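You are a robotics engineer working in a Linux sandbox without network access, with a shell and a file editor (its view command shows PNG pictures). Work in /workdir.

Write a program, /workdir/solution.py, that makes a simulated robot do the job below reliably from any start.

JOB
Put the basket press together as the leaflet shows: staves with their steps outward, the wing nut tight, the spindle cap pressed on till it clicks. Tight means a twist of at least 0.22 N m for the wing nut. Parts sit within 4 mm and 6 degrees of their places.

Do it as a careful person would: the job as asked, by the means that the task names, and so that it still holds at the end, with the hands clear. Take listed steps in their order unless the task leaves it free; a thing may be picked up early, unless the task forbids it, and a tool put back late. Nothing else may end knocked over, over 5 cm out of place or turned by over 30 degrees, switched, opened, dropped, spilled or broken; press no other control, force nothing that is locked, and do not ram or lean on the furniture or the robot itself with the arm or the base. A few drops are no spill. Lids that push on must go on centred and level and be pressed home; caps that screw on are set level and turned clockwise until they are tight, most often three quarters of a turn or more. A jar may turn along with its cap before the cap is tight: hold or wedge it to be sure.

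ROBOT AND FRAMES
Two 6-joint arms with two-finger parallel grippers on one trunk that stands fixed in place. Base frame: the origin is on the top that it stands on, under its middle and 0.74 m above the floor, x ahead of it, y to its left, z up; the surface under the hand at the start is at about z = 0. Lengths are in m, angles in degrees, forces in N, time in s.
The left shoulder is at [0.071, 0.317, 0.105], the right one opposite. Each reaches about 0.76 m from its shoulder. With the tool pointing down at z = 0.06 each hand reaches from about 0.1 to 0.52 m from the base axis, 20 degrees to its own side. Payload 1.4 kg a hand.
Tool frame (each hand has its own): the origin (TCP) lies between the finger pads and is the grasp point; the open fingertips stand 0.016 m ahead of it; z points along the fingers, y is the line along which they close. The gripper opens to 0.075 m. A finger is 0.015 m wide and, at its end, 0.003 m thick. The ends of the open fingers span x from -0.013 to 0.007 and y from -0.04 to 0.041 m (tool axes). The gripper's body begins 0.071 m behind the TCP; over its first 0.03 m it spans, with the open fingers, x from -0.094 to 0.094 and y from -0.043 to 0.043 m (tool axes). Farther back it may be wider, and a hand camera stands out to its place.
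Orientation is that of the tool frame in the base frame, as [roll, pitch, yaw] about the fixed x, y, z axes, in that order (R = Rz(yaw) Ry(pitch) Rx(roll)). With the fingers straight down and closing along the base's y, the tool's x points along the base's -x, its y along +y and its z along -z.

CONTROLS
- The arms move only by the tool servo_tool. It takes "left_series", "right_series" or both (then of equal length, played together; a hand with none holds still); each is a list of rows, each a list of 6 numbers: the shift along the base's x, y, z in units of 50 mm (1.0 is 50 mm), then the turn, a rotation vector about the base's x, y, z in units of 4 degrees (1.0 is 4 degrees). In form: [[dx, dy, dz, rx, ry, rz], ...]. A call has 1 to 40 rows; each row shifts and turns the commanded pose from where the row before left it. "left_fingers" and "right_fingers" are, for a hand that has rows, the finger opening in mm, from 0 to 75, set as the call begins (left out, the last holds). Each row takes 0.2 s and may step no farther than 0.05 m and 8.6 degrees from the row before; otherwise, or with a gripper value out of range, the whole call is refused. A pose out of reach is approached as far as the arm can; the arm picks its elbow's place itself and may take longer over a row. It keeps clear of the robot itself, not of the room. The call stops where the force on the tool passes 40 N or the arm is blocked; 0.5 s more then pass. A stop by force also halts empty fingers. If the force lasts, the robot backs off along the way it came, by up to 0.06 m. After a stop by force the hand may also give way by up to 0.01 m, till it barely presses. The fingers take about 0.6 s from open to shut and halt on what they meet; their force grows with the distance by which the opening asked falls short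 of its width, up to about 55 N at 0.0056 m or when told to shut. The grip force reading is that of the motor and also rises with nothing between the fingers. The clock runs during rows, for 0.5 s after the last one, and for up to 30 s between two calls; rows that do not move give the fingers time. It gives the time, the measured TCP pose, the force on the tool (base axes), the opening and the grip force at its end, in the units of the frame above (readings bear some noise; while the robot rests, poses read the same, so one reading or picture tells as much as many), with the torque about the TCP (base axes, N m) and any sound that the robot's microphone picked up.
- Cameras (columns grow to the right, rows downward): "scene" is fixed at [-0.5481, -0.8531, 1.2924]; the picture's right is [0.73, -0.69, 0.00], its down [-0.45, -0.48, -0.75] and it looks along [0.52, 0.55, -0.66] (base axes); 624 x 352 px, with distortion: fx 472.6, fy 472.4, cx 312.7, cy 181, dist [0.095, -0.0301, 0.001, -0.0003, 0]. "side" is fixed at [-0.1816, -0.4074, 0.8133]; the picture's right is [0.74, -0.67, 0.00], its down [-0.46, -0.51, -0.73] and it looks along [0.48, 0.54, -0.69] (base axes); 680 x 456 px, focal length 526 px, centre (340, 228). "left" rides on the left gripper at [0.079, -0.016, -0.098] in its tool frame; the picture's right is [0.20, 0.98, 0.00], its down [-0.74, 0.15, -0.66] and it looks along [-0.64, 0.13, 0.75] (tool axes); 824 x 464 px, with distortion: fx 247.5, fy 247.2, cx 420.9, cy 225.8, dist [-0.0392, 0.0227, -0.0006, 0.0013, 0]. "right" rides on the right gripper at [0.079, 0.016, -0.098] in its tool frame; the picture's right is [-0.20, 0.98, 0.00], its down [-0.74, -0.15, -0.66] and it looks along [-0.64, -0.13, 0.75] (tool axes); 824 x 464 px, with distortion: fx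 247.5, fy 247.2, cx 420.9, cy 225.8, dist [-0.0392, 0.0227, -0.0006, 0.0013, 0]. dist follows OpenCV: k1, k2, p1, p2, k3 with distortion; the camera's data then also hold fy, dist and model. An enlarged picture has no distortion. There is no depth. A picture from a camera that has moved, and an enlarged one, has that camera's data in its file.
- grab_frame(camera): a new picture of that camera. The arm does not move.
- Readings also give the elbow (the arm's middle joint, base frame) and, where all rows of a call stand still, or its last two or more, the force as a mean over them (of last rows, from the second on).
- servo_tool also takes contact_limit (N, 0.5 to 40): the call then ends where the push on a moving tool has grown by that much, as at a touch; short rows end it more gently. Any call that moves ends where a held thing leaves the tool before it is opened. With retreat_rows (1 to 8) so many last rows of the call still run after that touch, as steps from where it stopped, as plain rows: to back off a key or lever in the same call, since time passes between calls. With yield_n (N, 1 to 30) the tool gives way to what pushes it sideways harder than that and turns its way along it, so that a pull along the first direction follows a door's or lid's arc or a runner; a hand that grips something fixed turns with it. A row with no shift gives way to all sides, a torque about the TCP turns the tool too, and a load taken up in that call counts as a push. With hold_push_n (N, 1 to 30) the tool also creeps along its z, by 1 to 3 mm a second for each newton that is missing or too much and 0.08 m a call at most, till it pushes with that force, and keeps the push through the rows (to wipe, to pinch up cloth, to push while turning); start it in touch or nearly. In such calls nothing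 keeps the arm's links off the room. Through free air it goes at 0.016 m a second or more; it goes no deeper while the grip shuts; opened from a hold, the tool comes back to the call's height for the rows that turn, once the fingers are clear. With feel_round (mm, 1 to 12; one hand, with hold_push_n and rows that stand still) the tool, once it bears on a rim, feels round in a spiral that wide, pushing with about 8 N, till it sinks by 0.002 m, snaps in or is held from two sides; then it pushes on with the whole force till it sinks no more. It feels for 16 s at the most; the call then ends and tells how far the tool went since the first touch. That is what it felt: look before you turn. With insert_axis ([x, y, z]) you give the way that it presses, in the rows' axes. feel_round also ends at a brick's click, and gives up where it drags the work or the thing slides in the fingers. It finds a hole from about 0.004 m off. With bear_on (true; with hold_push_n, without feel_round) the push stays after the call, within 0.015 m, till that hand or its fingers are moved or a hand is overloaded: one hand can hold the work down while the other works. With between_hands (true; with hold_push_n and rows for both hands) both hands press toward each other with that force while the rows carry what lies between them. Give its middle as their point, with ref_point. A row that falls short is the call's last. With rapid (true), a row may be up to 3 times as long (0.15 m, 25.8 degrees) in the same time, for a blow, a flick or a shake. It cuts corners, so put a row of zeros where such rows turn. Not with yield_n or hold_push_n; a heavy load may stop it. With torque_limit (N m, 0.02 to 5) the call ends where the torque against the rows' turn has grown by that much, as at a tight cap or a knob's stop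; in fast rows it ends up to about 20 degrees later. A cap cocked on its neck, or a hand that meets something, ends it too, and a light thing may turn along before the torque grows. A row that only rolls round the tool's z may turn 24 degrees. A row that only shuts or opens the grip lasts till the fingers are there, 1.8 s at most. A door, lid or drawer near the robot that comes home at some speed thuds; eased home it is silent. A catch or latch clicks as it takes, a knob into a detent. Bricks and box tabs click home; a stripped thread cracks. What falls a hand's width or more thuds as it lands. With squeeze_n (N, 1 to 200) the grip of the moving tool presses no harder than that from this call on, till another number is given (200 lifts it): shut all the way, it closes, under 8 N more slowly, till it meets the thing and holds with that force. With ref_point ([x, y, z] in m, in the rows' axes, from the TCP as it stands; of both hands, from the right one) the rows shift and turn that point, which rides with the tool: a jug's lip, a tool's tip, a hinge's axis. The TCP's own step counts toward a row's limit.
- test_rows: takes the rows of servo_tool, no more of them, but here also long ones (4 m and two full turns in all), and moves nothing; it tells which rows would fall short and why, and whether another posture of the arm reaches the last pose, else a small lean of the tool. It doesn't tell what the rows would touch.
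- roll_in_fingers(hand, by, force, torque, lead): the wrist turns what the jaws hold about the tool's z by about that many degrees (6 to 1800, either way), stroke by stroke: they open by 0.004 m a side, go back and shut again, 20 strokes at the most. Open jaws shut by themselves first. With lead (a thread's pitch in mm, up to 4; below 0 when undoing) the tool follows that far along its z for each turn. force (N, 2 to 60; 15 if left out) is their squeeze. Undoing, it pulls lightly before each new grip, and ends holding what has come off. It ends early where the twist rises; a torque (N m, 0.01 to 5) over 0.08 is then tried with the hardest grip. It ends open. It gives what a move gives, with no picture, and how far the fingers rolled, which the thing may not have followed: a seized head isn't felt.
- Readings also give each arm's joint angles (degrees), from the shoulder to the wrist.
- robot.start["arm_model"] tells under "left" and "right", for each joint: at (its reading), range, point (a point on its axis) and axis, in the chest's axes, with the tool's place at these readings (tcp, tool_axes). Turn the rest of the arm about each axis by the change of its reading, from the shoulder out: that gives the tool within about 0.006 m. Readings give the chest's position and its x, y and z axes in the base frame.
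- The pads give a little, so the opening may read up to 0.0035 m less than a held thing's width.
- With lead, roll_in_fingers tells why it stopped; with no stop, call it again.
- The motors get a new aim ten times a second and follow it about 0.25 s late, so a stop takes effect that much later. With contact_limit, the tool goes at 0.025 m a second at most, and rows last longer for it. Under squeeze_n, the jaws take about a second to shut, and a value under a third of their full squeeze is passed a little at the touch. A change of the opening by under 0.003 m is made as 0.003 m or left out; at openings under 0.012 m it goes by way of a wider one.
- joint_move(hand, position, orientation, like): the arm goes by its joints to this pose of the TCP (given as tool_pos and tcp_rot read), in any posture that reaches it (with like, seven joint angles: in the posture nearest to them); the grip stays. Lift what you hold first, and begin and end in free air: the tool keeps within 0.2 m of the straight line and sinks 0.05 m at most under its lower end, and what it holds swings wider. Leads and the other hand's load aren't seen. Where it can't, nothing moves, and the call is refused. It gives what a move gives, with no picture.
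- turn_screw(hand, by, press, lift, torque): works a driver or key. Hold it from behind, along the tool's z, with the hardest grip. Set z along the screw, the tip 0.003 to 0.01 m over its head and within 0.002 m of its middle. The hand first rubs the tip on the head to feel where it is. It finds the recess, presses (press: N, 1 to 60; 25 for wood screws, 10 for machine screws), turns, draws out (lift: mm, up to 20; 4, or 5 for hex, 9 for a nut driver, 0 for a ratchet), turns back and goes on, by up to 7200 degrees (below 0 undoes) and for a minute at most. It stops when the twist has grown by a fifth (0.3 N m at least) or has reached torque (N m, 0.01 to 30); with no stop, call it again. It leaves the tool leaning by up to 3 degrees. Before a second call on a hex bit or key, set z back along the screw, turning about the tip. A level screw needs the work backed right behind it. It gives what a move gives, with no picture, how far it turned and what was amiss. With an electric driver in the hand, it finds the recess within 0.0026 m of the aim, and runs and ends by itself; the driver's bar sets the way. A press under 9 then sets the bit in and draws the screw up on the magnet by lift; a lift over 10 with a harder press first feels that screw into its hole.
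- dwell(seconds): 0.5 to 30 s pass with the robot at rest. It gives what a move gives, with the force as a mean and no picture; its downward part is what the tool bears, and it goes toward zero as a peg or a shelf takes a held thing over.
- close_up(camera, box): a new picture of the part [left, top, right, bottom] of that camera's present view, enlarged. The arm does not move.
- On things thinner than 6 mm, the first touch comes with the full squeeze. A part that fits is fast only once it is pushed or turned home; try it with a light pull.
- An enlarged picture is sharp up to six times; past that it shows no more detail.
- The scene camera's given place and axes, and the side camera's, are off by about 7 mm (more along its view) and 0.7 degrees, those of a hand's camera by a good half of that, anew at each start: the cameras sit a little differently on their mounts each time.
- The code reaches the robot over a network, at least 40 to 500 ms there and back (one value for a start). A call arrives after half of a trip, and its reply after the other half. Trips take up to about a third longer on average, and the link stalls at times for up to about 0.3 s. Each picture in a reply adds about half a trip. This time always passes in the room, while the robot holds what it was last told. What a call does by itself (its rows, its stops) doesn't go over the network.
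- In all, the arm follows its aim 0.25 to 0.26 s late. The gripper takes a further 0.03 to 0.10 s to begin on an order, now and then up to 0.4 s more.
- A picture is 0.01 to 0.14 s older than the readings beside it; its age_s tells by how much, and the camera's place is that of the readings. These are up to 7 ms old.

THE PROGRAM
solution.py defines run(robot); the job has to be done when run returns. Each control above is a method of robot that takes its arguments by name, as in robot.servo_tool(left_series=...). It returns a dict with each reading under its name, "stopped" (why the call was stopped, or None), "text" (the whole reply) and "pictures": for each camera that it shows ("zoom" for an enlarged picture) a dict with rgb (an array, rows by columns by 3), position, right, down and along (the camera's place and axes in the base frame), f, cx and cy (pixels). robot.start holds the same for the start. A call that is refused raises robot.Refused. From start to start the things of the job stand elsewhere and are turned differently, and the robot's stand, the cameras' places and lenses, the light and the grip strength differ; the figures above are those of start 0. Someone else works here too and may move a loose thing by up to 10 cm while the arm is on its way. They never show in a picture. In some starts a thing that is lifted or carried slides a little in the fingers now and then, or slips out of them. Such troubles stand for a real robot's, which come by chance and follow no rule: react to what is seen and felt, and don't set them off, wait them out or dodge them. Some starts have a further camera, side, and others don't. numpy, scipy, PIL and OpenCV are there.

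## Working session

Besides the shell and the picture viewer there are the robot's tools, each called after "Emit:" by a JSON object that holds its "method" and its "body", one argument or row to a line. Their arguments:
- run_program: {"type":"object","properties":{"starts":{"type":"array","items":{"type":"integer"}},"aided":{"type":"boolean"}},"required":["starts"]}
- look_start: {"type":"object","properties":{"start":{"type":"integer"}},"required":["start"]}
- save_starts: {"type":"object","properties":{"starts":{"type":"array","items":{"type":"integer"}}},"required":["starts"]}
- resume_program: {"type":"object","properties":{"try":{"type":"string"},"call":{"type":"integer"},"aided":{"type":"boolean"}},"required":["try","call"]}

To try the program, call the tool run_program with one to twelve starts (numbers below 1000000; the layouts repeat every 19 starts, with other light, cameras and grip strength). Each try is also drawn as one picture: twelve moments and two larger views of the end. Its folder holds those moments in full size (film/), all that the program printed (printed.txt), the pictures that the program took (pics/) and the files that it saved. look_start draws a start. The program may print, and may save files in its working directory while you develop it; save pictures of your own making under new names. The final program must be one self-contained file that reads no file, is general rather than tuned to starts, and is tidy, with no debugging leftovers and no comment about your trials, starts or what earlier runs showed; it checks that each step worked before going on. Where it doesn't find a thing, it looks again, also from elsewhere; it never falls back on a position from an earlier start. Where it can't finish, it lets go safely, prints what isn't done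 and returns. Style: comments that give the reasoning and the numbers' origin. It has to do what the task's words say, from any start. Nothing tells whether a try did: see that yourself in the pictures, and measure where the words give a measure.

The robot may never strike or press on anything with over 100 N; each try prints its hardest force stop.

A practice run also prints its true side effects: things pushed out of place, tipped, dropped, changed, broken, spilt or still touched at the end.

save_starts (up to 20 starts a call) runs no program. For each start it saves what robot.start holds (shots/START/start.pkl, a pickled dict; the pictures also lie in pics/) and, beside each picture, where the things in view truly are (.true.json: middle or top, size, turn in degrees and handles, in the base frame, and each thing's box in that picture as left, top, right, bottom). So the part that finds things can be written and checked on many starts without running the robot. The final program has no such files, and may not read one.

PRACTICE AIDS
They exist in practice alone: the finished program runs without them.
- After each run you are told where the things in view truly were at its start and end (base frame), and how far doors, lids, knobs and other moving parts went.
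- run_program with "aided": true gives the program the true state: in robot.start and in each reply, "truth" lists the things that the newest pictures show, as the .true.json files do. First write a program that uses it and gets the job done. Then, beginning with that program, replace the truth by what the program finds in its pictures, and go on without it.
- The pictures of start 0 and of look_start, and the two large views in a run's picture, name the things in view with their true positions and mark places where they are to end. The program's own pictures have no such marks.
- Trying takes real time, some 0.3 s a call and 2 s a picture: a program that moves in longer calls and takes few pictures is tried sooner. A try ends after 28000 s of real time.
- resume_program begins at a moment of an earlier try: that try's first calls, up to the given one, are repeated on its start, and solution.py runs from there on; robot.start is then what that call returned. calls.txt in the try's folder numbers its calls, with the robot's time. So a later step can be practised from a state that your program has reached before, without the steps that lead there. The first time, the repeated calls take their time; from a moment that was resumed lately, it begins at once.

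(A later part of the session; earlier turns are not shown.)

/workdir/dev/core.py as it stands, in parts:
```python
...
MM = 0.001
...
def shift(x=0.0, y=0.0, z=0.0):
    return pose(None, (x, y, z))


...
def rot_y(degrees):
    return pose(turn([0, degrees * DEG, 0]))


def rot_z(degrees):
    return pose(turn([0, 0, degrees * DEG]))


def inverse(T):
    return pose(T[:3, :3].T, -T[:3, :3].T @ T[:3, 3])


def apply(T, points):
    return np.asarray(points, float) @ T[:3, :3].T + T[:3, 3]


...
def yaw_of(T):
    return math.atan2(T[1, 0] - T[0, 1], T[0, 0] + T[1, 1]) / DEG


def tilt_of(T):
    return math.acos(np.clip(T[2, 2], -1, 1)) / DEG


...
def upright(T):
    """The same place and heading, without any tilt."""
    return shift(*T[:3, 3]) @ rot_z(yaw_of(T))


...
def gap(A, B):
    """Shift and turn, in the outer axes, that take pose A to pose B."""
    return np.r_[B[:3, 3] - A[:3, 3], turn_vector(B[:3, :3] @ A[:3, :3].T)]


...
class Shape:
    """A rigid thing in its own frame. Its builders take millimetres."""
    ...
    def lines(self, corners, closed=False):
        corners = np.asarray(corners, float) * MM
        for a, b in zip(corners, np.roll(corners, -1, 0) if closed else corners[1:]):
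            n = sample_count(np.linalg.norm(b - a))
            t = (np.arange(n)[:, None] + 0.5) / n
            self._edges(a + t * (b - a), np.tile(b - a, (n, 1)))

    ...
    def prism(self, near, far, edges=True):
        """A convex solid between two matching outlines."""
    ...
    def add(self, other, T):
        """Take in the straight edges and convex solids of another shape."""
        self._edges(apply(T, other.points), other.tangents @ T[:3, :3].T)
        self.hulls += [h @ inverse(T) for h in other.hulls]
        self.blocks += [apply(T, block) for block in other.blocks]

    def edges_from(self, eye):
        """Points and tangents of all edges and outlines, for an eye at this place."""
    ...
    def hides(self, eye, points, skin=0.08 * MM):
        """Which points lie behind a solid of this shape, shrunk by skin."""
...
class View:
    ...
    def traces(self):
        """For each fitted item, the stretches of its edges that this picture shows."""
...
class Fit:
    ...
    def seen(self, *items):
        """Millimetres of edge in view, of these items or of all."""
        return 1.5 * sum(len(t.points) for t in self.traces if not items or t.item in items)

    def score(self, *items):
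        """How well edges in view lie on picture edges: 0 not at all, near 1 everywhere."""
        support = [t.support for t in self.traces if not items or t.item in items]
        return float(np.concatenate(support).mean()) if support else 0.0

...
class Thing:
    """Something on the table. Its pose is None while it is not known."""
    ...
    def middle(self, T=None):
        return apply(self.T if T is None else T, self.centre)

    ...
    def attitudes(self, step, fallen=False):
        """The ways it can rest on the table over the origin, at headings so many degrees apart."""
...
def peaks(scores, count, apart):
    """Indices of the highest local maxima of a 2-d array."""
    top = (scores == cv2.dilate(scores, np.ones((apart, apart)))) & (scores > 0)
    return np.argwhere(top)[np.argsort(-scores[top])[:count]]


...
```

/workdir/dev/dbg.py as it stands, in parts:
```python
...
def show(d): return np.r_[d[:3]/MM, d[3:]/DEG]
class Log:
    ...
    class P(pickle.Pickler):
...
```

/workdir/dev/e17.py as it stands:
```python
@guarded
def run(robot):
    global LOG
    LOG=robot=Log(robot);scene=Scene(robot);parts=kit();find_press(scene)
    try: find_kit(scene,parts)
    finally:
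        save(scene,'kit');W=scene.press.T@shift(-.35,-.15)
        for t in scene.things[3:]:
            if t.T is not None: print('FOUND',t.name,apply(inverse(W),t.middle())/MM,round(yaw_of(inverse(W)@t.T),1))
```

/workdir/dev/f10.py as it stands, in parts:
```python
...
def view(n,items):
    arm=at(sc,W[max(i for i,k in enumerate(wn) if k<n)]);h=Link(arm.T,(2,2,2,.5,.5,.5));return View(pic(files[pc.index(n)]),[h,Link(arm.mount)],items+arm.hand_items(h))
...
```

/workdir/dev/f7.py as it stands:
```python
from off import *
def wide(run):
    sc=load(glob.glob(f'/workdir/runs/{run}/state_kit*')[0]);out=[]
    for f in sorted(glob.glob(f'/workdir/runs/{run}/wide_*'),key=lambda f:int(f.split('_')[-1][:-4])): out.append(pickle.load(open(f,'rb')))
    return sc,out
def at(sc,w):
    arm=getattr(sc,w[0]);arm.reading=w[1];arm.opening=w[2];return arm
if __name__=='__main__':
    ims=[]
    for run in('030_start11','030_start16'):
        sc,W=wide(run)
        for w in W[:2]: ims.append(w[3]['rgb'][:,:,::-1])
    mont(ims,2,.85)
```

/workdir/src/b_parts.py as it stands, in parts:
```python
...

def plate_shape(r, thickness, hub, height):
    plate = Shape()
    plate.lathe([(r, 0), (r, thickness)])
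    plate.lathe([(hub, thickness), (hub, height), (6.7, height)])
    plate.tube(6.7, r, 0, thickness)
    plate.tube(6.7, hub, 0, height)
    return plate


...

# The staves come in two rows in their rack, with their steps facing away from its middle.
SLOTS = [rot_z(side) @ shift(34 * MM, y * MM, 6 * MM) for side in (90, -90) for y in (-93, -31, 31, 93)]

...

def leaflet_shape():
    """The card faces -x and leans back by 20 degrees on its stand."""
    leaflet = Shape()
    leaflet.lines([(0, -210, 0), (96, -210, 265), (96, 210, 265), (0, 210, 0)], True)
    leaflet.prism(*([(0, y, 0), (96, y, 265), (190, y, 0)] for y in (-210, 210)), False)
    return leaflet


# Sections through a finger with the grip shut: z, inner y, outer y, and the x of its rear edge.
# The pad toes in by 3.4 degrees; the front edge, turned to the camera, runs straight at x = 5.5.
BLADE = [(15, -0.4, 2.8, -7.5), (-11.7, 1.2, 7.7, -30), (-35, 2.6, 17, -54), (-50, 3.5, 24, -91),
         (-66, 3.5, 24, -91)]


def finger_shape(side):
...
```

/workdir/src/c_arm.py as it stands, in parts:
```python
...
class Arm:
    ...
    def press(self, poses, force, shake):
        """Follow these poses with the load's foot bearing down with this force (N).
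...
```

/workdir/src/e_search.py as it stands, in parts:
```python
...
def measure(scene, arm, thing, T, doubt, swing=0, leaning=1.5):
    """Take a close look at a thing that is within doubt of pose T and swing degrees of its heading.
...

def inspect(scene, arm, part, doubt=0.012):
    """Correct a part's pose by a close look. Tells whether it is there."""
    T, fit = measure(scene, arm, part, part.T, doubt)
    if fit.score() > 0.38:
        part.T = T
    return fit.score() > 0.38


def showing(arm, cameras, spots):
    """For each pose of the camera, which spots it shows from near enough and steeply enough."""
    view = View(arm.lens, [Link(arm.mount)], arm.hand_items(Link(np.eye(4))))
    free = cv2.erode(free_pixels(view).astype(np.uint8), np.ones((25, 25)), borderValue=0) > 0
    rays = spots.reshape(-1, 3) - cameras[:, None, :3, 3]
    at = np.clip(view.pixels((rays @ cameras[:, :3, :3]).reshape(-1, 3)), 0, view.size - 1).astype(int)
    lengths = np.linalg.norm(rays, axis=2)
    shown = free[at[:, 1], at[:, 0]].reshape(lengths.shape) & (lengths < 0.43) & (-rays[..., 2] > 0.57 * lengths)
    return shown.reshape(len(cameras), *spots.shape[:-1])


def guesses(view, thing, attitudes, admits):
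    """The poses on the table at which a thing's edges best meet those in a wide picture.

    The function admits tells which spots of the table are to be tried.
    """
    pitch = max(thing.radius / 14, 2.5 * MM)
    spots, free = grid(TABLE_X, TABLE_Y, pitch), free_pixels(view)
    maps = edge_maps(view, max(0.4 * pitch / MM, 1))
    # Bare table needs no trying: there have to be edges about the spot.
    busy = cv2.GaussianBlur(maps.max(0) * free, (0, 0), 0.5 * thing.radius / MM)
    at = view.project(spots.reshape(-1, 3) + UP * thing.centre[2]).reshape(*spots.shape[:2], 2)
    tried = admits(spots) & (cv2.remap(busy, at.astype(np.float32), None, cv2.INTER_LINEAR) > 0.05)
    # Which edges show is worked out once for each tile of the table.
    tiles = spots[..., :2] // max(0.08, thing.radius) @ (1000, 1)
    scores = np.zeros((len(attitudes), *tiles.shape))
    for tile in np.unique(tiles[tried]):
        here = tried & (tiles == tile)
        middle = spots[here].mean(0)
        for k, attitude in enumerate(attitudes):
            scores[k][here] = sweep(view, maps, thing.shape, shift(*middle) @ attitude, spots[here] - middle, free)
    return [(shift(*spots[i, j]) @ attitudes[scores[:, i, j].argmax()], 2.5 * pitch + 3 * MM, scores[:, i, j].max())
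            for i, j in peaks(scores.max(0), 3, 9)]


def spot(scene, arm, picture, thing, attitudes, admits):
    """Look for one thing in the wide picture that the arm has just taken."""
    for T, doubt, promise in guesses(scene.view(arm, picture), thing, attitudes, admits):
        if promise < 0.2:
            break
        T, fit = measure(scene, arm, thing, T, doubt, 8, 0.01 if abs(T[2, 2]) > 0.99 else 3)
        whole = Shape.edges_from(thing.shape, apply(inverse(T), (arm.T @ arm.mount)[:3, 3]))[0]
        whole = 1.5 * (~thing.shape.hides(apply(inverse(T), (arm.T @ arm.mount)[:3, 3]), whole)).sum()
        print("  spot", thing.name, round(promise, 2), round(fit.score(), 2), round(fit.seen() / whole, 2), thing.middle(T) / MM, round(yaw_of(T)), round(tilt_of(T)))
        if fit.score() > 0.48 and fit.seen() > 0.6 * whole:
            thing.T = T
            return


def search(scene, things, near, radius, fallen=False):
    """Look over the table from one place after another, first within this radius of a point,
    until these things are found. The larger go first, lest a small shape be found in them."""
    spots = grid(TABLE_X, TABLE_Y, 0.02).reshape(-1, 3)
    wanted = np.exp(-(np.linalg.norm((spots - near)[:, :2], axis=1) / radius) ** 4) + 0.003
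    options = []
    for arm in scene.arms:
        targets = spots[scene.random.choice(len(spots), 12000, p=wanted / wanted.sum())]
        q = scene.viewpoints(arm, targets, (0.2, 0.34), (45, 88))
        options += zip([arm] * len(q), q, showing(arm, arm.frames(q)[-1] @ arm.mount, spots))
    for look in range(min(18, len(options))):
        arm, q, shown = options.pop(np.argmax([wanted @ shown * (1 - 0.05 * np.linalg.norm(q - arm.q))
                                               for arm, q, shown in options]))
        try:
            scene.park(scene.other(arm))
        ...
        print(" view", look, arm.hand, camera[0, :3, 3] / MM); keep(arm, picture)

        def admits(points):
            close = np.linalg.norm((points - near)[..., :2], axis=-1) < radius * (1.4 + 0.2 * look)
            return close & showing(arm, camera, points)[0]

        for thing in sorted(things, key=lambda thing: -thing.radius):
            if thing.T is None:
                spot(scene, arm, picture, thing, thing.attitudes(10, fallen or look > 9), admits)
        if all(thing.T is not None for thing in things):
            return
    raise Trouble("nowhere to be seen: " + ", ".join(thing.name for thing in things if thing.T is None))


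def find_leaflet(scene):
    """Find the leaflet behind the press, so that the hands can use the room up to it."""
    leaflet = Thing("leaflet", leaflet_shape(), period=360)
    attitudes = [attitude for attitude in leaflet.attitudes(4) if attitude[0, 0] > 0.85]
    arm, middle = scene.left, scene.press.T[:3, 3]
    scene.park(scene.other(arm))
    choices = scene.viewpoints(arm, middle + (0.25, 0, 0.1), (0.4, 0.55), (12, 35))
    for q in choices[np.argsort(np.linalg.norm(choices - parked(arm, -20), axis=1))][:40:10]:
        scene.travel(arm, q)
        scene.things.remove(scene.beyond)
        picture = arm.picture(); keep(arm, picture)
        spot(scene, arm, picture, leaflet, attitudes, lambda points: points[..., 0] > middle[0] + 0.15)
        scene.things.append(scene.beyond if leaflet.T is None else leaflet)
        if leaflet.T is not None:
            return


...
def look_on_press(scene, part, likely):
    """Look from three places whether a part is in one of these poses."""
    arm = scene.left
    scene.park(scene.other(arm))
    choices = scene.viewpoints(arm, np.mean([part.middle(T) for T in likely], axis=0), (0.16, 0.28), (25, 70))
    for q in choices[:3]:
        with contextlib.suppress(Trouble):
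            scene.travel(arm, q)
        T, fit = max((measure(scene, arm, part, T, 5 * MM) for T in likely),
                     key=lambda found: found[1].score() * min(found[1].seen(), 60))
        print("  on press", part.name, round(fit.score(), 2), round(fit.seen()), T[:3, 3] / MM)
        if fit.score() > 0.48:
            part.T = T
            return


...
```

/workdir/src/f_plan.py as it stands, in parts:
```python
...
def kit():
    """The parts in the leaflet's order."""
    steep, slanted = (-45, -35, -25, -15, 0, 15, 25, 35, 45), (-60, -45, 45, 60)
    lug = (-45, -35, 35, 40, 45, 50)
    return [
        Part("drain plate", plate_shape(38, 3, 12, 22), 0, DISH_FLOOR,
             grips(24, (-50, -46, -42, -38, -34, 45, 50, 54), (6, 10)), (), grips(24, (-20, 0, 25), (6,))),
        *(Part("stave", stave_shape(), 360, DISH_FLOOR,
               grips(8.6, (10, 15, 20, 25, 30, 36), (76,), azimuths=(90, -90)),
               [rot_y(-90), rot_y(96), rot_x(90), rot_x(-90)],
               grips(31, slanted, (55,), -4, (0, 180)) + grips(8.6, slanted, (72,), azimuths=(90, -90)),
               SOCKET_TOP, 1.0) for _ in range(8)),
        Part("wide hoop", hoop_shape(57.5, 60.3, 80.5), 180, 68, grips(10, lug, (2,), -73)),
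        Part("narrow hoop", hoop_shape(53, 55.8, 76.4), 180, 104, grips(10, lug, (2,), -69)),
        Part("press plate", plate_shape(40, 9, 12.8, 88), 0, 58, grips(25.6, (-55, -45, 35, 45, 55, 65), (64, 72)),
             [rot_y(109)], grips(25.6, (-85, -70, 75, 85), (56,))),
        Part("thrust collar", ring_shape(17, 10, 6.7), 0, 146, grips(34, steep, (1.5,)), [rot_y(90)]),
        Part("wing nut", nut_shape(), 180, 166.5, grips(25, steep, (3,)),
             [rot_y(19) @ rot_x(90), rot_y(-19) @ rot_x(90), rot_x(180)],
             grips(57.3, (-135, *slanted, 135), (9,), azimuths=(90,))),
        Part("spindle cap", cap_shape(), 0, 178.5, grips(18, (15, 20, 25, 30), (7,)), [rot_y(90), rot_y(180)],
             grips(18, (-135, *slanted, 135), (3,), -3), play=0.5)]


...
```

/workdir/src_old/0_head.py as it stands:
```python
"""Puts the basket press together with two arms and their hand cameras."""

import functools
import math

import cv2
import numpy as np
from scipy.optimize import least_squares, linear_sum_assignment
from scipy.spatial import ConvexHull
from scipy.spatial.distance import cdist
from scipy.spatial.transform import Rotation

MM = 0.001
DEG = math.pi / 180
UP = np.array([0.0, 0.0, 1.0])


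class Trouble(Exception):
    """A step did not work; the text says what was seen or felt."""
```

```bash
cd /workdir; python3 - <<'E'
def sub(f,a,b):
    s=open(f).read(); assert s.count(a)>=1,(f,a); open(f,'w').write(s.replace(a,b,1))
f='src/b_parts.py'
sub(f,'''# The staves come in two rows in their rack, with their steps facing away from its middle.
SLOTS = [rot_z(side) @ shift(34 * MM, y * MM, 6 * MM) for side in (90, -90) for y in (-93, -31, 31, 93)]''','''# The staves come in two rows in their rack, steps outward, leaning that way as far as the slots let them.
SLOTS = np.array([rot_z(side) @ shift(33.1 * MM, y * MM, 6 * MM) @ rot_y(1.2)
                  for side in (90, -90) for y in (-93, -31, 31, 93)])''')
s=open(f).read();a=s.index('def leaflet_shape');b=s.index('# Sections through a finger')
s=s[:a]+'''def leaflet_shape():
    """An A3 card that faces -x and leans back by 30 degrees, with the frames of its pictures."""
    card, leaflet = Shape(), Shape()
    card.lines([(0, -211, 0), (0, -211, 301), (0, 211, 301), (0, 211, 0)], True)
    for z in (9, 94, 184, 270):
        card.lines([(0, -202, z), (0, 202, z)])
    for y, low, high in ((-202, 9, 270), (-101, 94, 270), (-51, 9, 94), (0, 94, 270), (101, 9, 270), (202, 9, 270)):
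        card.lines([(0, y, low), (0, y, high)])
    leaflet.add(card, rot_y(30))
    leaflet.prism(*([(0, y, 0), (150.5, y, 260.6), (150.5, y, 0)] for y in (-211, 211)), False)
    return leaflet


'''+s[b:];open(f,'w').write(s)
sub(f,'def plate_shape(r, thickness, hub, height):','def plate_shape(r, thickness, hub, height, mouth):')
sub(f,'(hub, height), (6.7, height)]','(hub, height), (mouth, height)]')
f='src/f_plan.py'
sub(f,'plate_shape(38, 3, 12, 22)','plate_shape(38, 3, 12, 22, 6.7)');sub(f,'plate_shape(40, 9, 12.8, 88)','plate_shape(40, 9, 12.9, 88, 7.5)')
f='src/e_search.py'
s=open(f).read();a=s.index('def inspect');b=s.index('def showing')
s=s[:a]+'''def convincing(fit):
    """True fits score 0.45 to 0.8. Chance gives a large shape 0.2 and a small one up to 0.4."""
    return fit.score() > 0.32 + 18 / max(fit.seen(), 120)


def shows_all(fit, thing, eye):
    """Whether each quarter of a thing's length is borne out; a row of staves fits in part when
    it is shifted by one. The eye is given in the thing's frame."""
    points = thing.shape.edges_from(eye)[0]
    points, trace = points[~thing.shape.hides(eye, points)], fit.traces[0]
    axis = (thing.high - thing.low)[:2].argmax()
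    due, bounds = np.histogram(points[:, axis], 4)
    return (np.histogram(trace.points[:, axis], bounds, weights=trace.support)[0] >= 0.21 * due).all()


def inspect(scene, arm, part, doubt=0.012):
    """Correct a part's pose by a close look. Tells whether it is there."""
    T, fit = measure(scene, arm, part, part.T, doubt)
    print("  inspect", part.name, round(fit.score(), 2), round(fit.seen()), show(gap(part.T, T)))
    if convincing(fit):
        part.T = T
    return convincing(fit)


'''+s[b:]
a=s.index('def spot(');b=s.index('def search')
s=s[:a]+'''def spot(scene, arm, picture, thing, attitudes, admits):
    """Look for one thing in the wide picture that the arm has just taken.

    Gives the places where only a part of it seemed to show.
    """
    hints = []
    for T, doubt in guesses(scene.view(arm, picture), thing, attitudes, admits):
        T, fit = measure(scene, arm, thing, T, doubt, 7, 0.3 if abs(T[2, 2]) > 0.99 else 3)
        print("  spot", thing.name, round(fit.score(), 2), round(fit.seen()), thing.middle(T) / MM, round(yaw_of(T)), round(tilt_of(T)), convincing(fit))
        if convincing(fit):
            if shows_all(fit, thing, apply(inverse(T), (arm.T @ arm.mount)[:3, 3])):
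                thing.T = T if abs(T[2, 2]) < 0.99 else upright(T)
                return []
            hints.append(thing.middle(T))
    return hints


'''+s[b:]
s=s.replace('''    return [(shift(*spots[i, j]) @ attitudes[scores[:, i, j].argmax()], 2.5 * pitch + 3 * MM, scores[:, i, j].max())
            for i, j in peaks(scores.max(0), 3, 9)]''','''    return [(shift(*spots[i, j]) @ attitudes[scores[:, i, j].argmax()], 2 * pitch + 4 * MM)
            for i, j in peaks(scores.max(0), 3, 9) if scores[:, i, j].max() > 0.2 + 0.002 / thing.radius]''')
s=s.replace('pitch = max(thing.radius / 14, 2.5 * MM)','pitch = np.clip(thing.radius / 14, 2.5 * MM, 5 * MM)')
s=s.replace('''                spot(scene, arm, picture, thing, thing.attitudes(10, fallen or look > 9), admits)
''','''                attitudes = thing.attitudes(5 if thing.radius > 0.1 else 10, fallen or look > 9)
                for hint in spot(scene, arm, picture, thing, attitudes, admits):
                    wanted += around(hint, 1.2 * thing.radius + 0.02)
''')
s=s.replace('''    wanted = np.exp(-(np.linalg.norm((spots - near)[:, :2], axis=1) / radius) ** 4) + 0.003
    options = []
''','''
    def around(point, reach):
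        return np.exp(-(np.linalg.norm((spots - point)[:, :2], axis=1) / reach) ** 4)

    wanted, options = around(near, radius) + 0.003, []
''')
s=s.replace("leaflet.attitudes(4) if attitude[0, 0] > 0.85]","leaflet.attitudes(2) if attitude[0, 0] > 0.93]")
s=s.replace("lambda points: points[..., 0] > middle[0] + 0.15)","lambda points: points[..., 0] > middle[0] + 0.18)")
s=s.replace("if fit.score() > 0.48:\n            part.T = T","if convincing(fit):\n            part.T = T")
s=s.replace("thing.T = T if abs(T[2, 2]) < 0.99 else upright(T)","thing.T = upright(T) if T[2, 2] > 0.99 else T")
open(f,'w').write(s)
E
dev/mk.sh dev/dbg.py dev/e17.py; cd dev; cat > f11.py <<'E'
from f7 import *
core.show=show
for run in sys.argv[1:]:
    sc,W=wide(run);sc.things=[t for t in sc.things if t.name in('press','arm stand','camera mast')];P=sc.press.T[:3,3]
    for w in W[:6]:
        arm=at(sc,w);cam=(arm.T@arm.mount)[None];v=sc.view(arm,w[3]);t0=time.time()
        if cam[0,2,2]>-.62:
            L=Thing('leaflet',leaflet_shape(),period=360);arm.picture=lambda *a,**k:w[3]
            spot(sc,arm,w[3],L,[a for a in L.attitudes(2) if a[0,0]>.93],lambda p:p[...,0]>P[0]+.18);print(run,L.T is not None,time.time()-t0)
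E
python3 f11.py 030_start1 030_start11 030_start16
```

```text
  spot leaflet 0.41 3890 [654.67 195.01 132.26] -3 1 True
030_start1 True 2.72330904006958
  spot leaflet 0.44 3930 [653.51 196.71 133.5 ] -3 1 True
030_start1 True 2.2201216220855713
  spot leaflet 0.25 4095 [621.85 225.78 130.84] 3 0 False
  spot leaflet 0.25 3981 [628.63 118.62 130.69] 5 0 False
  spot leaflet 0.24 3732 [627.11  18.89 131.53] 1 0 False
030_start11 False 4.289158344268799
  spot leaflet 0.23 3756 [637.66 115.7  130.96] 7 0 False
  spot leaflet 0.22 4137 [648.93  14.17 130.17] 6 0 False
  spot leaflet 0.22 4014 [ 699.49 -221.35  129.29] -5 0 False
030_start11 False 3.931156873703003
  spot leaflet 0.25 3758 [631.09 122.53 132.66] 7 0 False
  spot leaflet 0.2 3060 [ 645.26 -211.05  131.32] -10 0 False
  spot leaflet 0.32 3936 [616.52 222.41 134.23] 8 1 False
030_start11 False 4.081456899642944
  spot leaflet 0.27 3838 [630.2  119.97 131.15] 7 0 False
  spot leaflet 0.3 3866 [617.31 225.93 131.75] 6 1 False
  spot leaflet 0.24 3795 [627.4  150.57 130.63] 7 0 False
030_start11 False 3.9013915061950684
  spot leaflet 0.43 3884 [586.85 238.13 133.95] -1 1 True
030_start16 True 2.4305503368377686
  spot leaflet 0.48 3472 [585.11 238.04 133.77] 0 1 True
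030_start16 True 2.4706790447235107
  spot leaflet 0.43 3182 [586.68 239.66 133.31] 0 1 True
  spot leaflet 0.26 3462 [594.55 136.03 130.12] -2 0 False
  spot leaflet 0.34 2810 [594.3  340.74 132.18] -2 1 True
030_start16 False 3.78446102142334
  spot leaflet 0.36 3255 [ 679.51 -216.72  130.46] 0 0 True
  spot leaflet 0.28 2990 [ 722.01 -324.7   129.92] -21 0 False
  spot leaflet 0.26 3390 [587.55 136.03 132.76] -1 0 False
030_start16 False 3.5076615810394287
```

```bash
cd /workdir; ls; ls src dev runs | head -120; wc -l src/*
```

```text
dev
lay.py
pics
runs
shots
solution.py
src
src_old
start0
dev:
core.py
dbg.py
e1.py
e10.py
e11.py
e12.py
e13.py
e14.py
e15.py
e16.py
e17.py
e2.py
e3.py
e4.py
e5.py
e6.py
e7.py
e8.py
e9.py
f1.py
f10.py
f11.py
f2.py
f3.py
f4.py
f5.py
f6.py
f7.py
f8.py
f9.py
fake.py
g1.py
g2.py
geo.py
kin0.py
lay.py
lib0.py
m1.py
m2.py
mk.sh
mont.py
n1.py
off.py
p1.py
p2.py
p3.py
p4.py
path.py
s1.py
s2.py
shapes.py
t1.py
t2.py
t3.py
t4.py
t5.py
t6.py
t7.py
tools.py
ws.py

runs:
002_start0
003_start0
004_start0
005_start17
006_start9
007_start0
007_start9
008_start0
009_start0
010_start0
011_start11
011_start12
011_start7
012_start12
013_start0
013_start2
014_start0
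015_start0
016_start0
017_start0
018_start0
019_start0
020_start0
021_start0
022_start0
023_start0
024_start0
025_start0
026_start0
027_start0
028_start1
028_start10
028_start14
028_start17
028_start2
028_start3
028_start4
028_start5
028_start6
028_start7
028_start8
028_start9
029_start14
030_start1
030_start11
030_start16

src:
0_head.py
a_geo.py
b_parts.py
c_arm.py
d_scene.py
e_find.py
e_search.py
f_plan.py
g_handle.py
    22 src/0_head.py
   487 src/a_geo.py
   217 src/b_parts.py
   359 src/c_arm.py
   208 src/d_scene.py
   168 src/e_find.py
   209 src/e_search.py
   184 src/f_plan.py
   239 src/g_handle.py
   125 src/h_fasten.py
    94 src/i_job.py
  2312 total
```

```bash
cd /workdir; cat src/0_head.py src/a_geo.py
```

```text
"""Puts the basket press together with two arms and their hand cameras."""

import contextlib
import functools
import math

import cv2
import numpy as np
from scipy.optimize import least_squares, linear_sum_assignment
from scipy.spatial import ConvexHull
from scipy.spatial.distance import cdist
from scipy.spatial.transform import Rotation

MM = 0.001
DEG = math.pi / 180
UP = np.array([0.0, 0.0, 1.0])


class Trouble(Exception):
    """A step did not work; the text says what was seen or felt."""


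# ---------------------------------------------------------------------------
# Rigid motions. A pose is a 4 x 4 matrix; lengths are in metres.
# ---------------------------------------------------------------------------

def turn(vector):
    return cv2.Rodrigues(np.asarray(vector, float))[0]


def turn_vector(R):
    return Rotation.from_matrix(R[:3, :3]).as_rotvec()


def pose(R=None, p=(0, 0, 0)):
    T = np.eye(4)
    if R is not None:
        T[:3, :3] = R
    T[:3, 3] = p
    return T


def shift(x=0.0, y=0.0, z=0.0):
    return pose(None, (x, y, z))


def rot_x(degrees):
    return pose(turn([degrees * DEG, 0, 0]))


def rot_y(degrees):
    return pose(turn([0, degrees * DEG, 0]))


def rot_z(degrees):
    return pose(turn([0, 0, degrees * DEG]))


def inverse(T):
    return pose(T[:3, :3].T, -T[:3, :3].T @ T[:3, 3])


def apply(T, points):
    return np.asarray(points, float) @ T[:3, :3].T + T[:3, 3]


def unit(v):
    v = np.asarray(v, float)
    return v / (np.linalg.norm(v, axis=-1, keepdims=True) + 1e-12)


def yaw_of(T):
    return math.atan2(T[1, 0] - T[0, 1], T[0, 0] + T[1, 1]) / DEG


def tilt_of(T):
    return math.acos(np.clip(T[2, 2], -1, 1)) / DEG


def wrap(degrees, period=360.0):
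    return (degrees + period / 2) % period - period / 2


def upright(T):
    """The same place and heading, without any tilt."""
    return shift(*T[:3, 3]) @ rot_z(yaw_of(T))


def about(point, vector):
    """A turn about an axis through this point."""
    return shift(*point) @ pose(turn(vector)) @ shift(*-np.asarray(point))


def blend(A, B, t):
    """The pose a share t of the straight way from A to B."""
    R = turn(t * turn_vector(B[:3, :3] @ A[:3, :3].T)) @ A[:3, :3]
    return pose(R, A[:3, 3] + t * (B[:3, 3] - A[:3, 3]))


def gap(A, B):
    """Shift and turn, in the outer axes, that take pose A to pose B."""
    return np.r_[B[:3, 3] - A[:3, 3], turn_vector(B[:3, :3] @ A[:3, :3].T)]


def moved(T, step):
    """Pose T after a shift and a turn about its own origin, in the outer axes."""
    return pose(turn(step[3:]) @ T[:3, :3], T[:3, 3] + step[:3])


# ---------------------------------------------------------------------------
# Shapes: the edges a camera can see, and the solids that hide edges.
# ---------------------------------------------------------------------------

def sample_count(length):
    return max(2, int(round(length / (1.5 * MM))))


class Shape:
    """A rigid thing in its own frame. Its builders take millimetres."""

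    def __init__(self):
        self.points = np.zeros((0, 3))
        self.tangents = np.zeros((0, 3))
        self.cones = []     # (r0, z0, r1, z1) about z: outlines depend on the eye
        self.hulls = []     # convex solids, as rows [normal, offset]
        self.tubes = []     # (inner r, outer r, z0, z1) about z
        self.blocks = []    # corners around each of these solids

    def _edges(self, points, tangents):
        self.points = np.vstack([self.points, points])
        self.tangents = np.vstack([self.tangents, unit(tangents)])

    def lines(self, corners, closed=False):
        corners = np.asarray(corners, float) * MM
        for a, b in zip(corners, np.roll(corners, -1, 0) if closed else corners[1:]):
            n = sample_count(np.linalg.norm(b - a))
            t = (np.arange(n)[:, None] + 0.5) / n
            self._edges(a + t * (b - a), np.tile(b - a, (n, 1)))

    def arc(self, r, z, centre=(0, 0), span=math.pi):
        n = sample_count(2 * span * r * MM)
        a = span * ((np.arange(n) + 0.5) * 2 / n - 1)
        self._edges(np.c_[centre[0] + r * np.cos(a), centre[1] + r * np.sin(a), 0 * a + z] * MM,
                    np.c_[-np.sin(a), np.cos(a), 0 * a])

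    def lathe(self, profile):
        """Rims and outlines of a turned surface, given as (r, z) pairs."""
        for r, z in profile:
            self.arc(r, z)
        for a, b in zip(profile, profile[1:]):
            if abs(b[1] - a[1]) > 2:
                self.cones.append(np.r_[a, b] * MM)

    def tube(self, inner, outer, z0, z1):
        self.tubes.append(np.array([inner, outer, z0, z1]) * MM)
        self.blocks.append(np.array([(outer * math.cos(a), outer * math.sin(a), z) for z in (z0, z1)
                                     for a in np.arange(16) * math.pi / 8]) * MM)

    def solid(self, corners):
        corners = np.asarray(corners, float) * MM
        self.hulls.append(np.unique(ConvexHull(corners).equations.round(7), axis=0))
        self.blocks.append(corners)

    def prism(self, near, far, edges=True):
        """A convex solid between two matching outlines."""
        self.solid(np.vstack([near, far]))
        if edges:
            self.lines(near, True)
            self.lines(far, True)
            for a, b in zip(near, far):
                self.lines([a, b])

    def box(self, x, y, z, edges=True):
        ring = [(x[0], y[0]), (x[1], y[0]), (x[1], y[1]), (x[0], y[1])]
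        self.prism([(*c, z[0]) for c in ring], [(*c, z[1]) for c in ring], edges)

    def add(self, other, T):
        """Take in the straight edges and convex solids of another shape."""
        self._edges(apply(T, other.points), other.tangents @ T[:3, :3].T)
        self.hulls += [h @ inverse(T) for h in other.hulls]
        self.blocks += [apply(T, block) for block in other.blocks]

    def edges_from(self, eye):
        """Points and tangents of all edges and outlines, for an eye at this place."""
        points, tangents = [self.points], [self.tangents]
        reach, bearing = math.hypot(eye[0], eye[1]), math.atan2(eye[1], eye[0])
        for r0, z0, r1, z1 in self.cones:
            cosine = (r0 + (r1 - r0) / (z1 - z0) * (eye[2] - z0)) / max(reach, 1e-6)
            n = sample_count(abs(z1 - z0))
            t = (np.arange(n)[:, None] + 0.5) / n
            for side in (-1, 1) if abs(cosine) < 1 else ():
                a = bearing + side * math.acos(cosine)
                low = np.array([r0 * math.cos(a), r0 * math.sin(a), z0])
                high = np.array([r1 * math.cos(a), r1 * math.sin(a), z1])
                points.append(low + t * (high - low))
                tangents.append(np.tile(unit(high - low), (n, 1)))
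        return np.vstack(points), np.vstack(tangents)

    def hides(self, eye, points, skin=0.08 * MM):
        """Which points lie behind a solid of this shape, shrunk by skin."""
        hidden = np.zeros(len(points), bool)
        rays = eye - points
        with np.errstate(divide="ignore", invalid="ignore"):
            for hull in self.hulls:
                out = points @ hull[:, :3].T + hull[:, 3] + skin
                rate = rays @ hull[:, :3].T
                t = -out / rate
                enter = np.where(rate < 0, t, 0).max(1)
                leave = np.where(rate >= 0, t, 1).min(1)
                hidden |= np.maximum(enter, 0) < np.minimum(leave, 1)
            a = (rays[:, :2] ** 2).sum(1) + 1e-12
            b = (rays[:, :2] * points[:, :2]).sum(1) / a
            c = (points[:, :2] ** 2).sum(1)
            for inner, outer, z0, z1 in self.tubes:
                ta = (z0 + skin - points[:, 2]) / rays[:, 2]
                tb = (z1 - skin - points[:, 2]) / rays[:, 2]
                half = np.sqrt(b * b - (c - (outer - skin) ** 2) / a)
                enter = np.maximum(np.maximum(np.minimum(ta, tb), -b - half), 0)
                leave = np.minimum(np.minimum(np.maximum(ta, tb), -b + half), 1)
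                half = np.sqrt(b * b - (c - (inner + skin) ** 2) / a)
                in_bore = (inner > 0) & (enter >= -b - half) & (leave <= -b + half)
                hidden |= (enter < leave) & ~in_bore
        return hidden

    def distance(self, points):
        """How far points are from the solids; never more than the truth, below 0 inside."""
        least = np.full(len(points), np.inf)
        for hull in self.hulls:
            least = np.minimum(least, (hull[:, :3] @ points.T + hull[:, 3:]).max(0))
        r, z = np.hypot(points[:, 0], points[:, 1]), points[:, 2]
        for inner, outer, z0, z1 in self.tubes:
            across = np.maximum(inner - r if inner else -1, r - outer)
            along = np.maximum(z0 - z, z - z1)
            least = np.minimum(least, np.where(np.minimum(across, along) > 0,
                                               np.hypot(across, along), np.maximum(across, along)))
        return least


# ---------------------------------------------------------------------------
# Fitting shapes to the edges in pictures.
# ---------------------------------------------------------------------------

class Link:
    """A pose that a fit may change, with how well it is known beforehand.

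    The spread is (x, y, z in mm, then turns about x, y, z in degrees) in the
    link's own axes. A link without a spread stays as it is.
    """

    def __init__(self, T, spread=None):
        self.T = T.copy()
        self.prior = T.copy()
        self.weight = None
        if spread is not None:
            self.weight = np.diag((np.array(spread) * ([MM] * 3 + [DEG] * 3)) ** -2.0)

    def offset(self):
        D = inverse(self.prior) @ self.T
        return np.r_[D[:3, 3], turn_vector(D)]


def chain_pose(chain):
    T = np.eye(4)
    for link in chain:
        T = T @ link.T
    return T


class Item:
    """A shape placed by a chain of links. One that is not fitted only hides others."""

    def __init__(self, shape, *chain, fitted=True, margin=0.0):
        self.shape, self.chain, self.fitted, self.margin = shape, chain, fitted, margin


class View:
    """A picture, the chain of links that places its camera, and what it shows."""

    def __init__(self, picture, chain, items=()):
        self.picture, self.chain, self.items = picture, chain, list(items)
        self.size = np.array(picture["rgb"].shape[1::-1])
        self.f = picture["f"]
        # On a log scale a dark edge in the shade counts as much as a lit one.
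        self.image = np.log(cv2.GaussianBlur(picture["rgb"].astype(np.float32), (0, 0), 0.8) + 25)

    def pixels(self, local):
        """Pixels of points given in the camera's axes."""
        p = self.picture
        depth = np.maximum(local[:, 2], 1e-3)
        x, y = np.clip(local[:, 0] / depth, -3, 3), np.clip(local[:, 1] / depth, -3, 3)
        if "dist" in p:
            k1, k2, p1, p2, k3 = p["dist"]
            r2 = x * x + y * y
            g = np.maximum(1 + r2 * (k1 + r2 * (k2 + r2 * k3)), 0.7)
            x, y = (x * g + 2 * p1 * x * y + p2 * (r2 + 2 * x * x),
                    y * g + 2 * p2 * x * y + p1 * (r2 + 2 * y * y))
        # Arrays count from the first pixel's middle, the camera data from its corner.
        return np.c_[p["cx"] + p["f"] * x, p["cy"] + p.get("fy", p["f"]) * y] - 0.5

    def project(self, points):
        return self.pixels(apply(inverse(chain_pose(self.chain)), np.atleast_2d(points)))

    def scale(self, point):
        """Pixels to the millimetre at this point."""
        return self.f * MM / apply(inverse(chain_pose(self.chain)), point)[2]

    def traces(self):
        """For each fitted item, the stretches of its edges that this picture shows."""
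        camera = chain_pose(self.chain)
        placed = [(item, chain_pose(item.chain)) for item in self.items]
        found = []
        for item, T in placed:
            if not item.fitted:
                continue
            points, tangents = item.shape.edges_from(apply(inverse(T), camera[:3, 3]))
            to_camera = inverse(camera) @ T
            local = apply(to_camera, points)
            at = self.pixels(local)
            along = self.pixels(local + 1.5 * MM * tangents @ to_camera[:3, :3].T) - at
            length = np.linalg.norm(along, axis=1)
            # Edges seen end on have no direction in the picture.
            keep = (local[:, 2] > 0.02) & (length > 0.35 * MM * self.f / local[:, 2])
            keep &= ((at > 3) & (at < self.size - 4)).all(1)
            index = np.flatnonzero(keep)
            for other, U in placed:
                if len(index):
                    skin = 0.08 * MM if other is item else 0.08 * MM - other.margin
                    inside = inverse(U)
                    index = index[~other.shape.hides(apply(inside, camera[:3, 3]),
                                                     apply(inside @ T, points[index]), skin)]
            if len(index):
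                found.append(Trace(self, item, points[index], at[index], along[index]))
        return found


class Trace:
    """Sample points on one item's edges in one view, with the picture's edges near them."""

    def __init__(self, view, item, points, at, along):
        self.view, self.item, self.points, self.at = view, item, points, at
        self.length = np.linalg.norm(along, axis=1)
        self.along = unit(along)
        self.normal = self.along[:, ::-1] * [-1, 1]

    def search(self, radius):
        """Find the edges within radius pixels across each sample."""
        steps = np.arange(-radius - 2, radius + 3, dtype=np.float32)
        line = self.at[:, None] + steps[None, :, None] * self.normal[:, None]
        profile = 0
        for t in (-2, -1, 0, 1, 2):
            grid = line + (t * np.clip(self.length / 4, 0.5, 1.5))[:, None, None] * self.along[:, None]
            profile = profile + cv2.remap(self.view.image, grid.astype(np.float32), None,
                                          cv2.INTER_LINEAR, borderMode=cv2.BORDER_REPLICATE)
        slope = np.sqrt((((profile[:, 2:] - profile[:, :-2]) / 10) ** 2).mean(2))
        before, here, after = slope[:, :-2], slope[:, 1:-1], slope[:, 2:]
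        peak = (here > before) & (here >= after)
        # Grain gives slopes up to about 0.008 a pixel; from 0.04 on an edge is plain.
        over = np.maximum(here - 0.008, 0)
        strength = np.where(peak, over / (over + 0.03), 0)
        place = steps[2:-2] + 0.5 * (before - after) / np.minimum(before - 2 * here + after, -1e-9)
        best = np.argsort(-strength, axis=1)[:, :6]
        self.strength = np.take_along_axis(strength, best, 1)
        self.place = np.take_along_axis(np.where(peak, place, 0), best, 1)

    def match(self, sigma):
        """Each sample's distance to its likely edge (pixels) and the trust in it."""
        camera = chain_pose(self.view.chain)
        self.world = apply(chain_pose(self.item.chain), self.points)
        self.local = apply(inverse(camera), self.world)
        now = ((self.view.pixels(self.local) - self.at) * self.normal).sum(1)
        away = self.place - now[:, None]
        share = self.strength * np.exp(-0.5 * (away / sigma) ** 2)
        total = share.sum(1)
        self.support = share.max(1)
        return (share * away).sum(1) / (total + 1e-9), total / (total + 0.15)

    def gradient(self):
        """Pixels across each edge for a metre's move of its point, in the outer axes."""
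        x, y, z = self.local.T
        g = np.c_[self.normal, -(self.normal[:, 0] * x + self.normal[:, 1] * y) / z]
        return (g * (self.view.f / z)[:, None]) @ chain_pose(self.view.chain)[:3, :3].T

    def rows(self, slots):
        """The same for the steps of all free links."""
        g = self.gradient()
        J = np.zeros((len(g), 6 * len(slots)))
        for chain, sign in ((self.item.chain, 1), (self.view.chain, -1)):
            T = np.eye(4)
            for link in chain:
                T = T @ link.T
                if link in slots:
                    k = 6 * slots[link]
                    J[:, k:k + 3] += sign * g @ T[:3, :3]
                    J[:, k + 3:k + 6] += sign * np.cross(self.world - T[:3, 3], g) @ T[:3, :3]
        return J

    def scale(self):
        """Pixels to the millimetre."""
        depth = np.median(apply(inverse(chain_pose(self.view.chain)) @ chain_pose(self.item.chain),
                                self.points)[:, 2])
        return self.view.f * MM / depth


class Fit:
    """Moves the free links until the shapes' edges lie on the pictures' edges.

    The search narrows through the given widths (mm on the thing itself).
    """

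    def __init__(self, views, widths=(2.0, 1.0, 0.5, 0.25)):
        self.slots = {}
        for view in views:
            for link in [*view.chain, *(k for item in view.items for k in item.chain)]:
                if link.weight is not None:
                    self.slots.setdefault(link, len(self.slots))
        for width in widths:
            self.traces = [trace for view in views for trace in view.traces()]
            for trace in self.traces:
                trace.px_per_mm = trace.scale()
                trace.sigma = float(np.clip(width * trace.px_per_mm, 0.6, 20))
                trace.search(int(3 * trace.sigma + 2))
            for _ in range(4 if self.slots else 0):
                self.step()
        for trace in self.traces:
            trace.match(max(0.8, 0.3 * trace.px_per_mm))

    def step(self):
        n = 6 * len(self.slots)
        H, b = np.zeros((n, n)), np.zeros(n)
        for link, k in self.slots.items():
            H[6 * k:6 * k + 6, 6 * k:6 * k + 6] = link.weight
            b[6 * k:6 * k + 6] = -link.weight @ link.offset()
        for trace in self.traces:
            away, trust = trace.match(trace.sigma)
            # Neighbouring samples share their errors: some 20 pixels make one measurement.
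            w = trust * np.minimum(trace.length, 5) / 20 / trace.sigma ** 2
            J = trace.rows(self.slots)
            H += J.T @ (J * w[:, None])
            b += J.T @ (w * away)
        self.covariance = np.linalg.inv(H)
        change = self.covariance @ b
        for link, k in self.slots.items():
            link.T = link.T @ pose(turn(change[6 * k + 3:6 * k + 6]), change[6 * k:6 * k + 3])

    def seen(self, *items):
        """Millimetres of edge in view, of these items or of all."""
        return 1.5 * sum(len(t.points) for t in self.traces if not items or t.item in items)

    def score(self, *items):
        """How well edges in view lie on picture edges: 0 not at all, near 1 everywhere."""
        support = [t.support for t in self.traces if not items or t.item in items]
        return float(np.concatenate(support).mean()) if support else 0.0

    def spread(self, link):
        k = 6 * self.slots[link]
        return np.sqrt(np.diag(self.covariance)[k:k + 6]) / ([MM] * 3 + [DEG] * 3)


def best_fit(views, link, starts, widths=(2, 1, 0.5, 0.25)):
    """Fit from several starting poses of one link, and keep the best."""
    links = {k for view in views for k in [*view.chain, *(k for item in view.items for k in item.chain)]}
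    before, best = {k: k.T for k in links}, None
    for start in starts or [link.T]:
        for k in links:
            k.T = before[k]
        link.T = start
        fit = Fit(views, widths)
        if best is None or fit.score() > best.score():
            best, after = fit, {k: k.T for k in links}
    for k in links:
        k.T = after[k]
    return best


def edge_maps(view, blur):
    """How much of an edge there is at each pixel, for eight directions of its normal."""
    gx, gy = (cv2.Sobel(view.image, cv2.CV_32F, *order) / 8 for order in ((1, 0), (0, 1)))
    maps = []
    for angle in np.arange(8) * math.pi / 8:
        c, s = math.cos(angle), math.sin(angle)
        across, along = (np.sqrt((g ** 2).mean(2)) for g in (gx * c + gy * s, gy * c - gx * s))
        over = np.maximum(across - 2 * along - 0.005, 0)
        maps.append(cv2.GaussianBlur(cv2.dilate(over / (over + 0.03), np.ones((2, 2))), (0, 0), blur))
    return np.array(maps)


def sweep(view, maps, shape, T, offsets, free=None):
    """How well a shape's edges meet the picture's, at pose T shifted by each offset.

    For a wide search, free marks the pixels that count; else what is in view at T counts.
    """
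    camera = chain_pose(view.chain)
    eye = apply(inverse(T), camera[:3, 3])
    points, tangents = shape.edges_from(eye)
    pick = np.random.default_rng(0).permutation(len(points))[:500]
    pick = pick[~shape.hides(eye, points[pick])]
    for item in view.items if free is None else ():
        if not item.fitted:
            inside = inverse(chain_pose(item.chain))
            pick = pick[~item.shape.hides(apply(inside, camera[:3, 3]), apply(inside @ T, points[pick]))]
    pick = pick[:140]
    local = apply(inverse(camera) @ T, points[pick])
    along = view.pixels(local + MM * tangents[pick] @ (inverse(camera) @ T)[:3, :3].T) - view.pixels(local)
    direction = np.round(np.arctan2(along[:, 0], -along[:, 1]) * 8 / math.pi).astype(int) % 8
    shifted = (local + (offsets @ camera[:3, :3])[:, None]).astype(np.float32)
    at = np.round(view.pixels(shifted.reshape(-1, 3))).reshape(len(offsets), len(pick), 2)
    u, v = np.clip(at, 0, view.size - 1).astype(int).transpose(2, 0, 1)
    counts = (u == at[..., 0]) & (v == at[..., 1]) & (True if free is None else free[v, u])
    return (maps[direction, v, u] * counts).sum(1) / np.maximum(counts.sum(1), 0.7 * len(pick) + 1)
```

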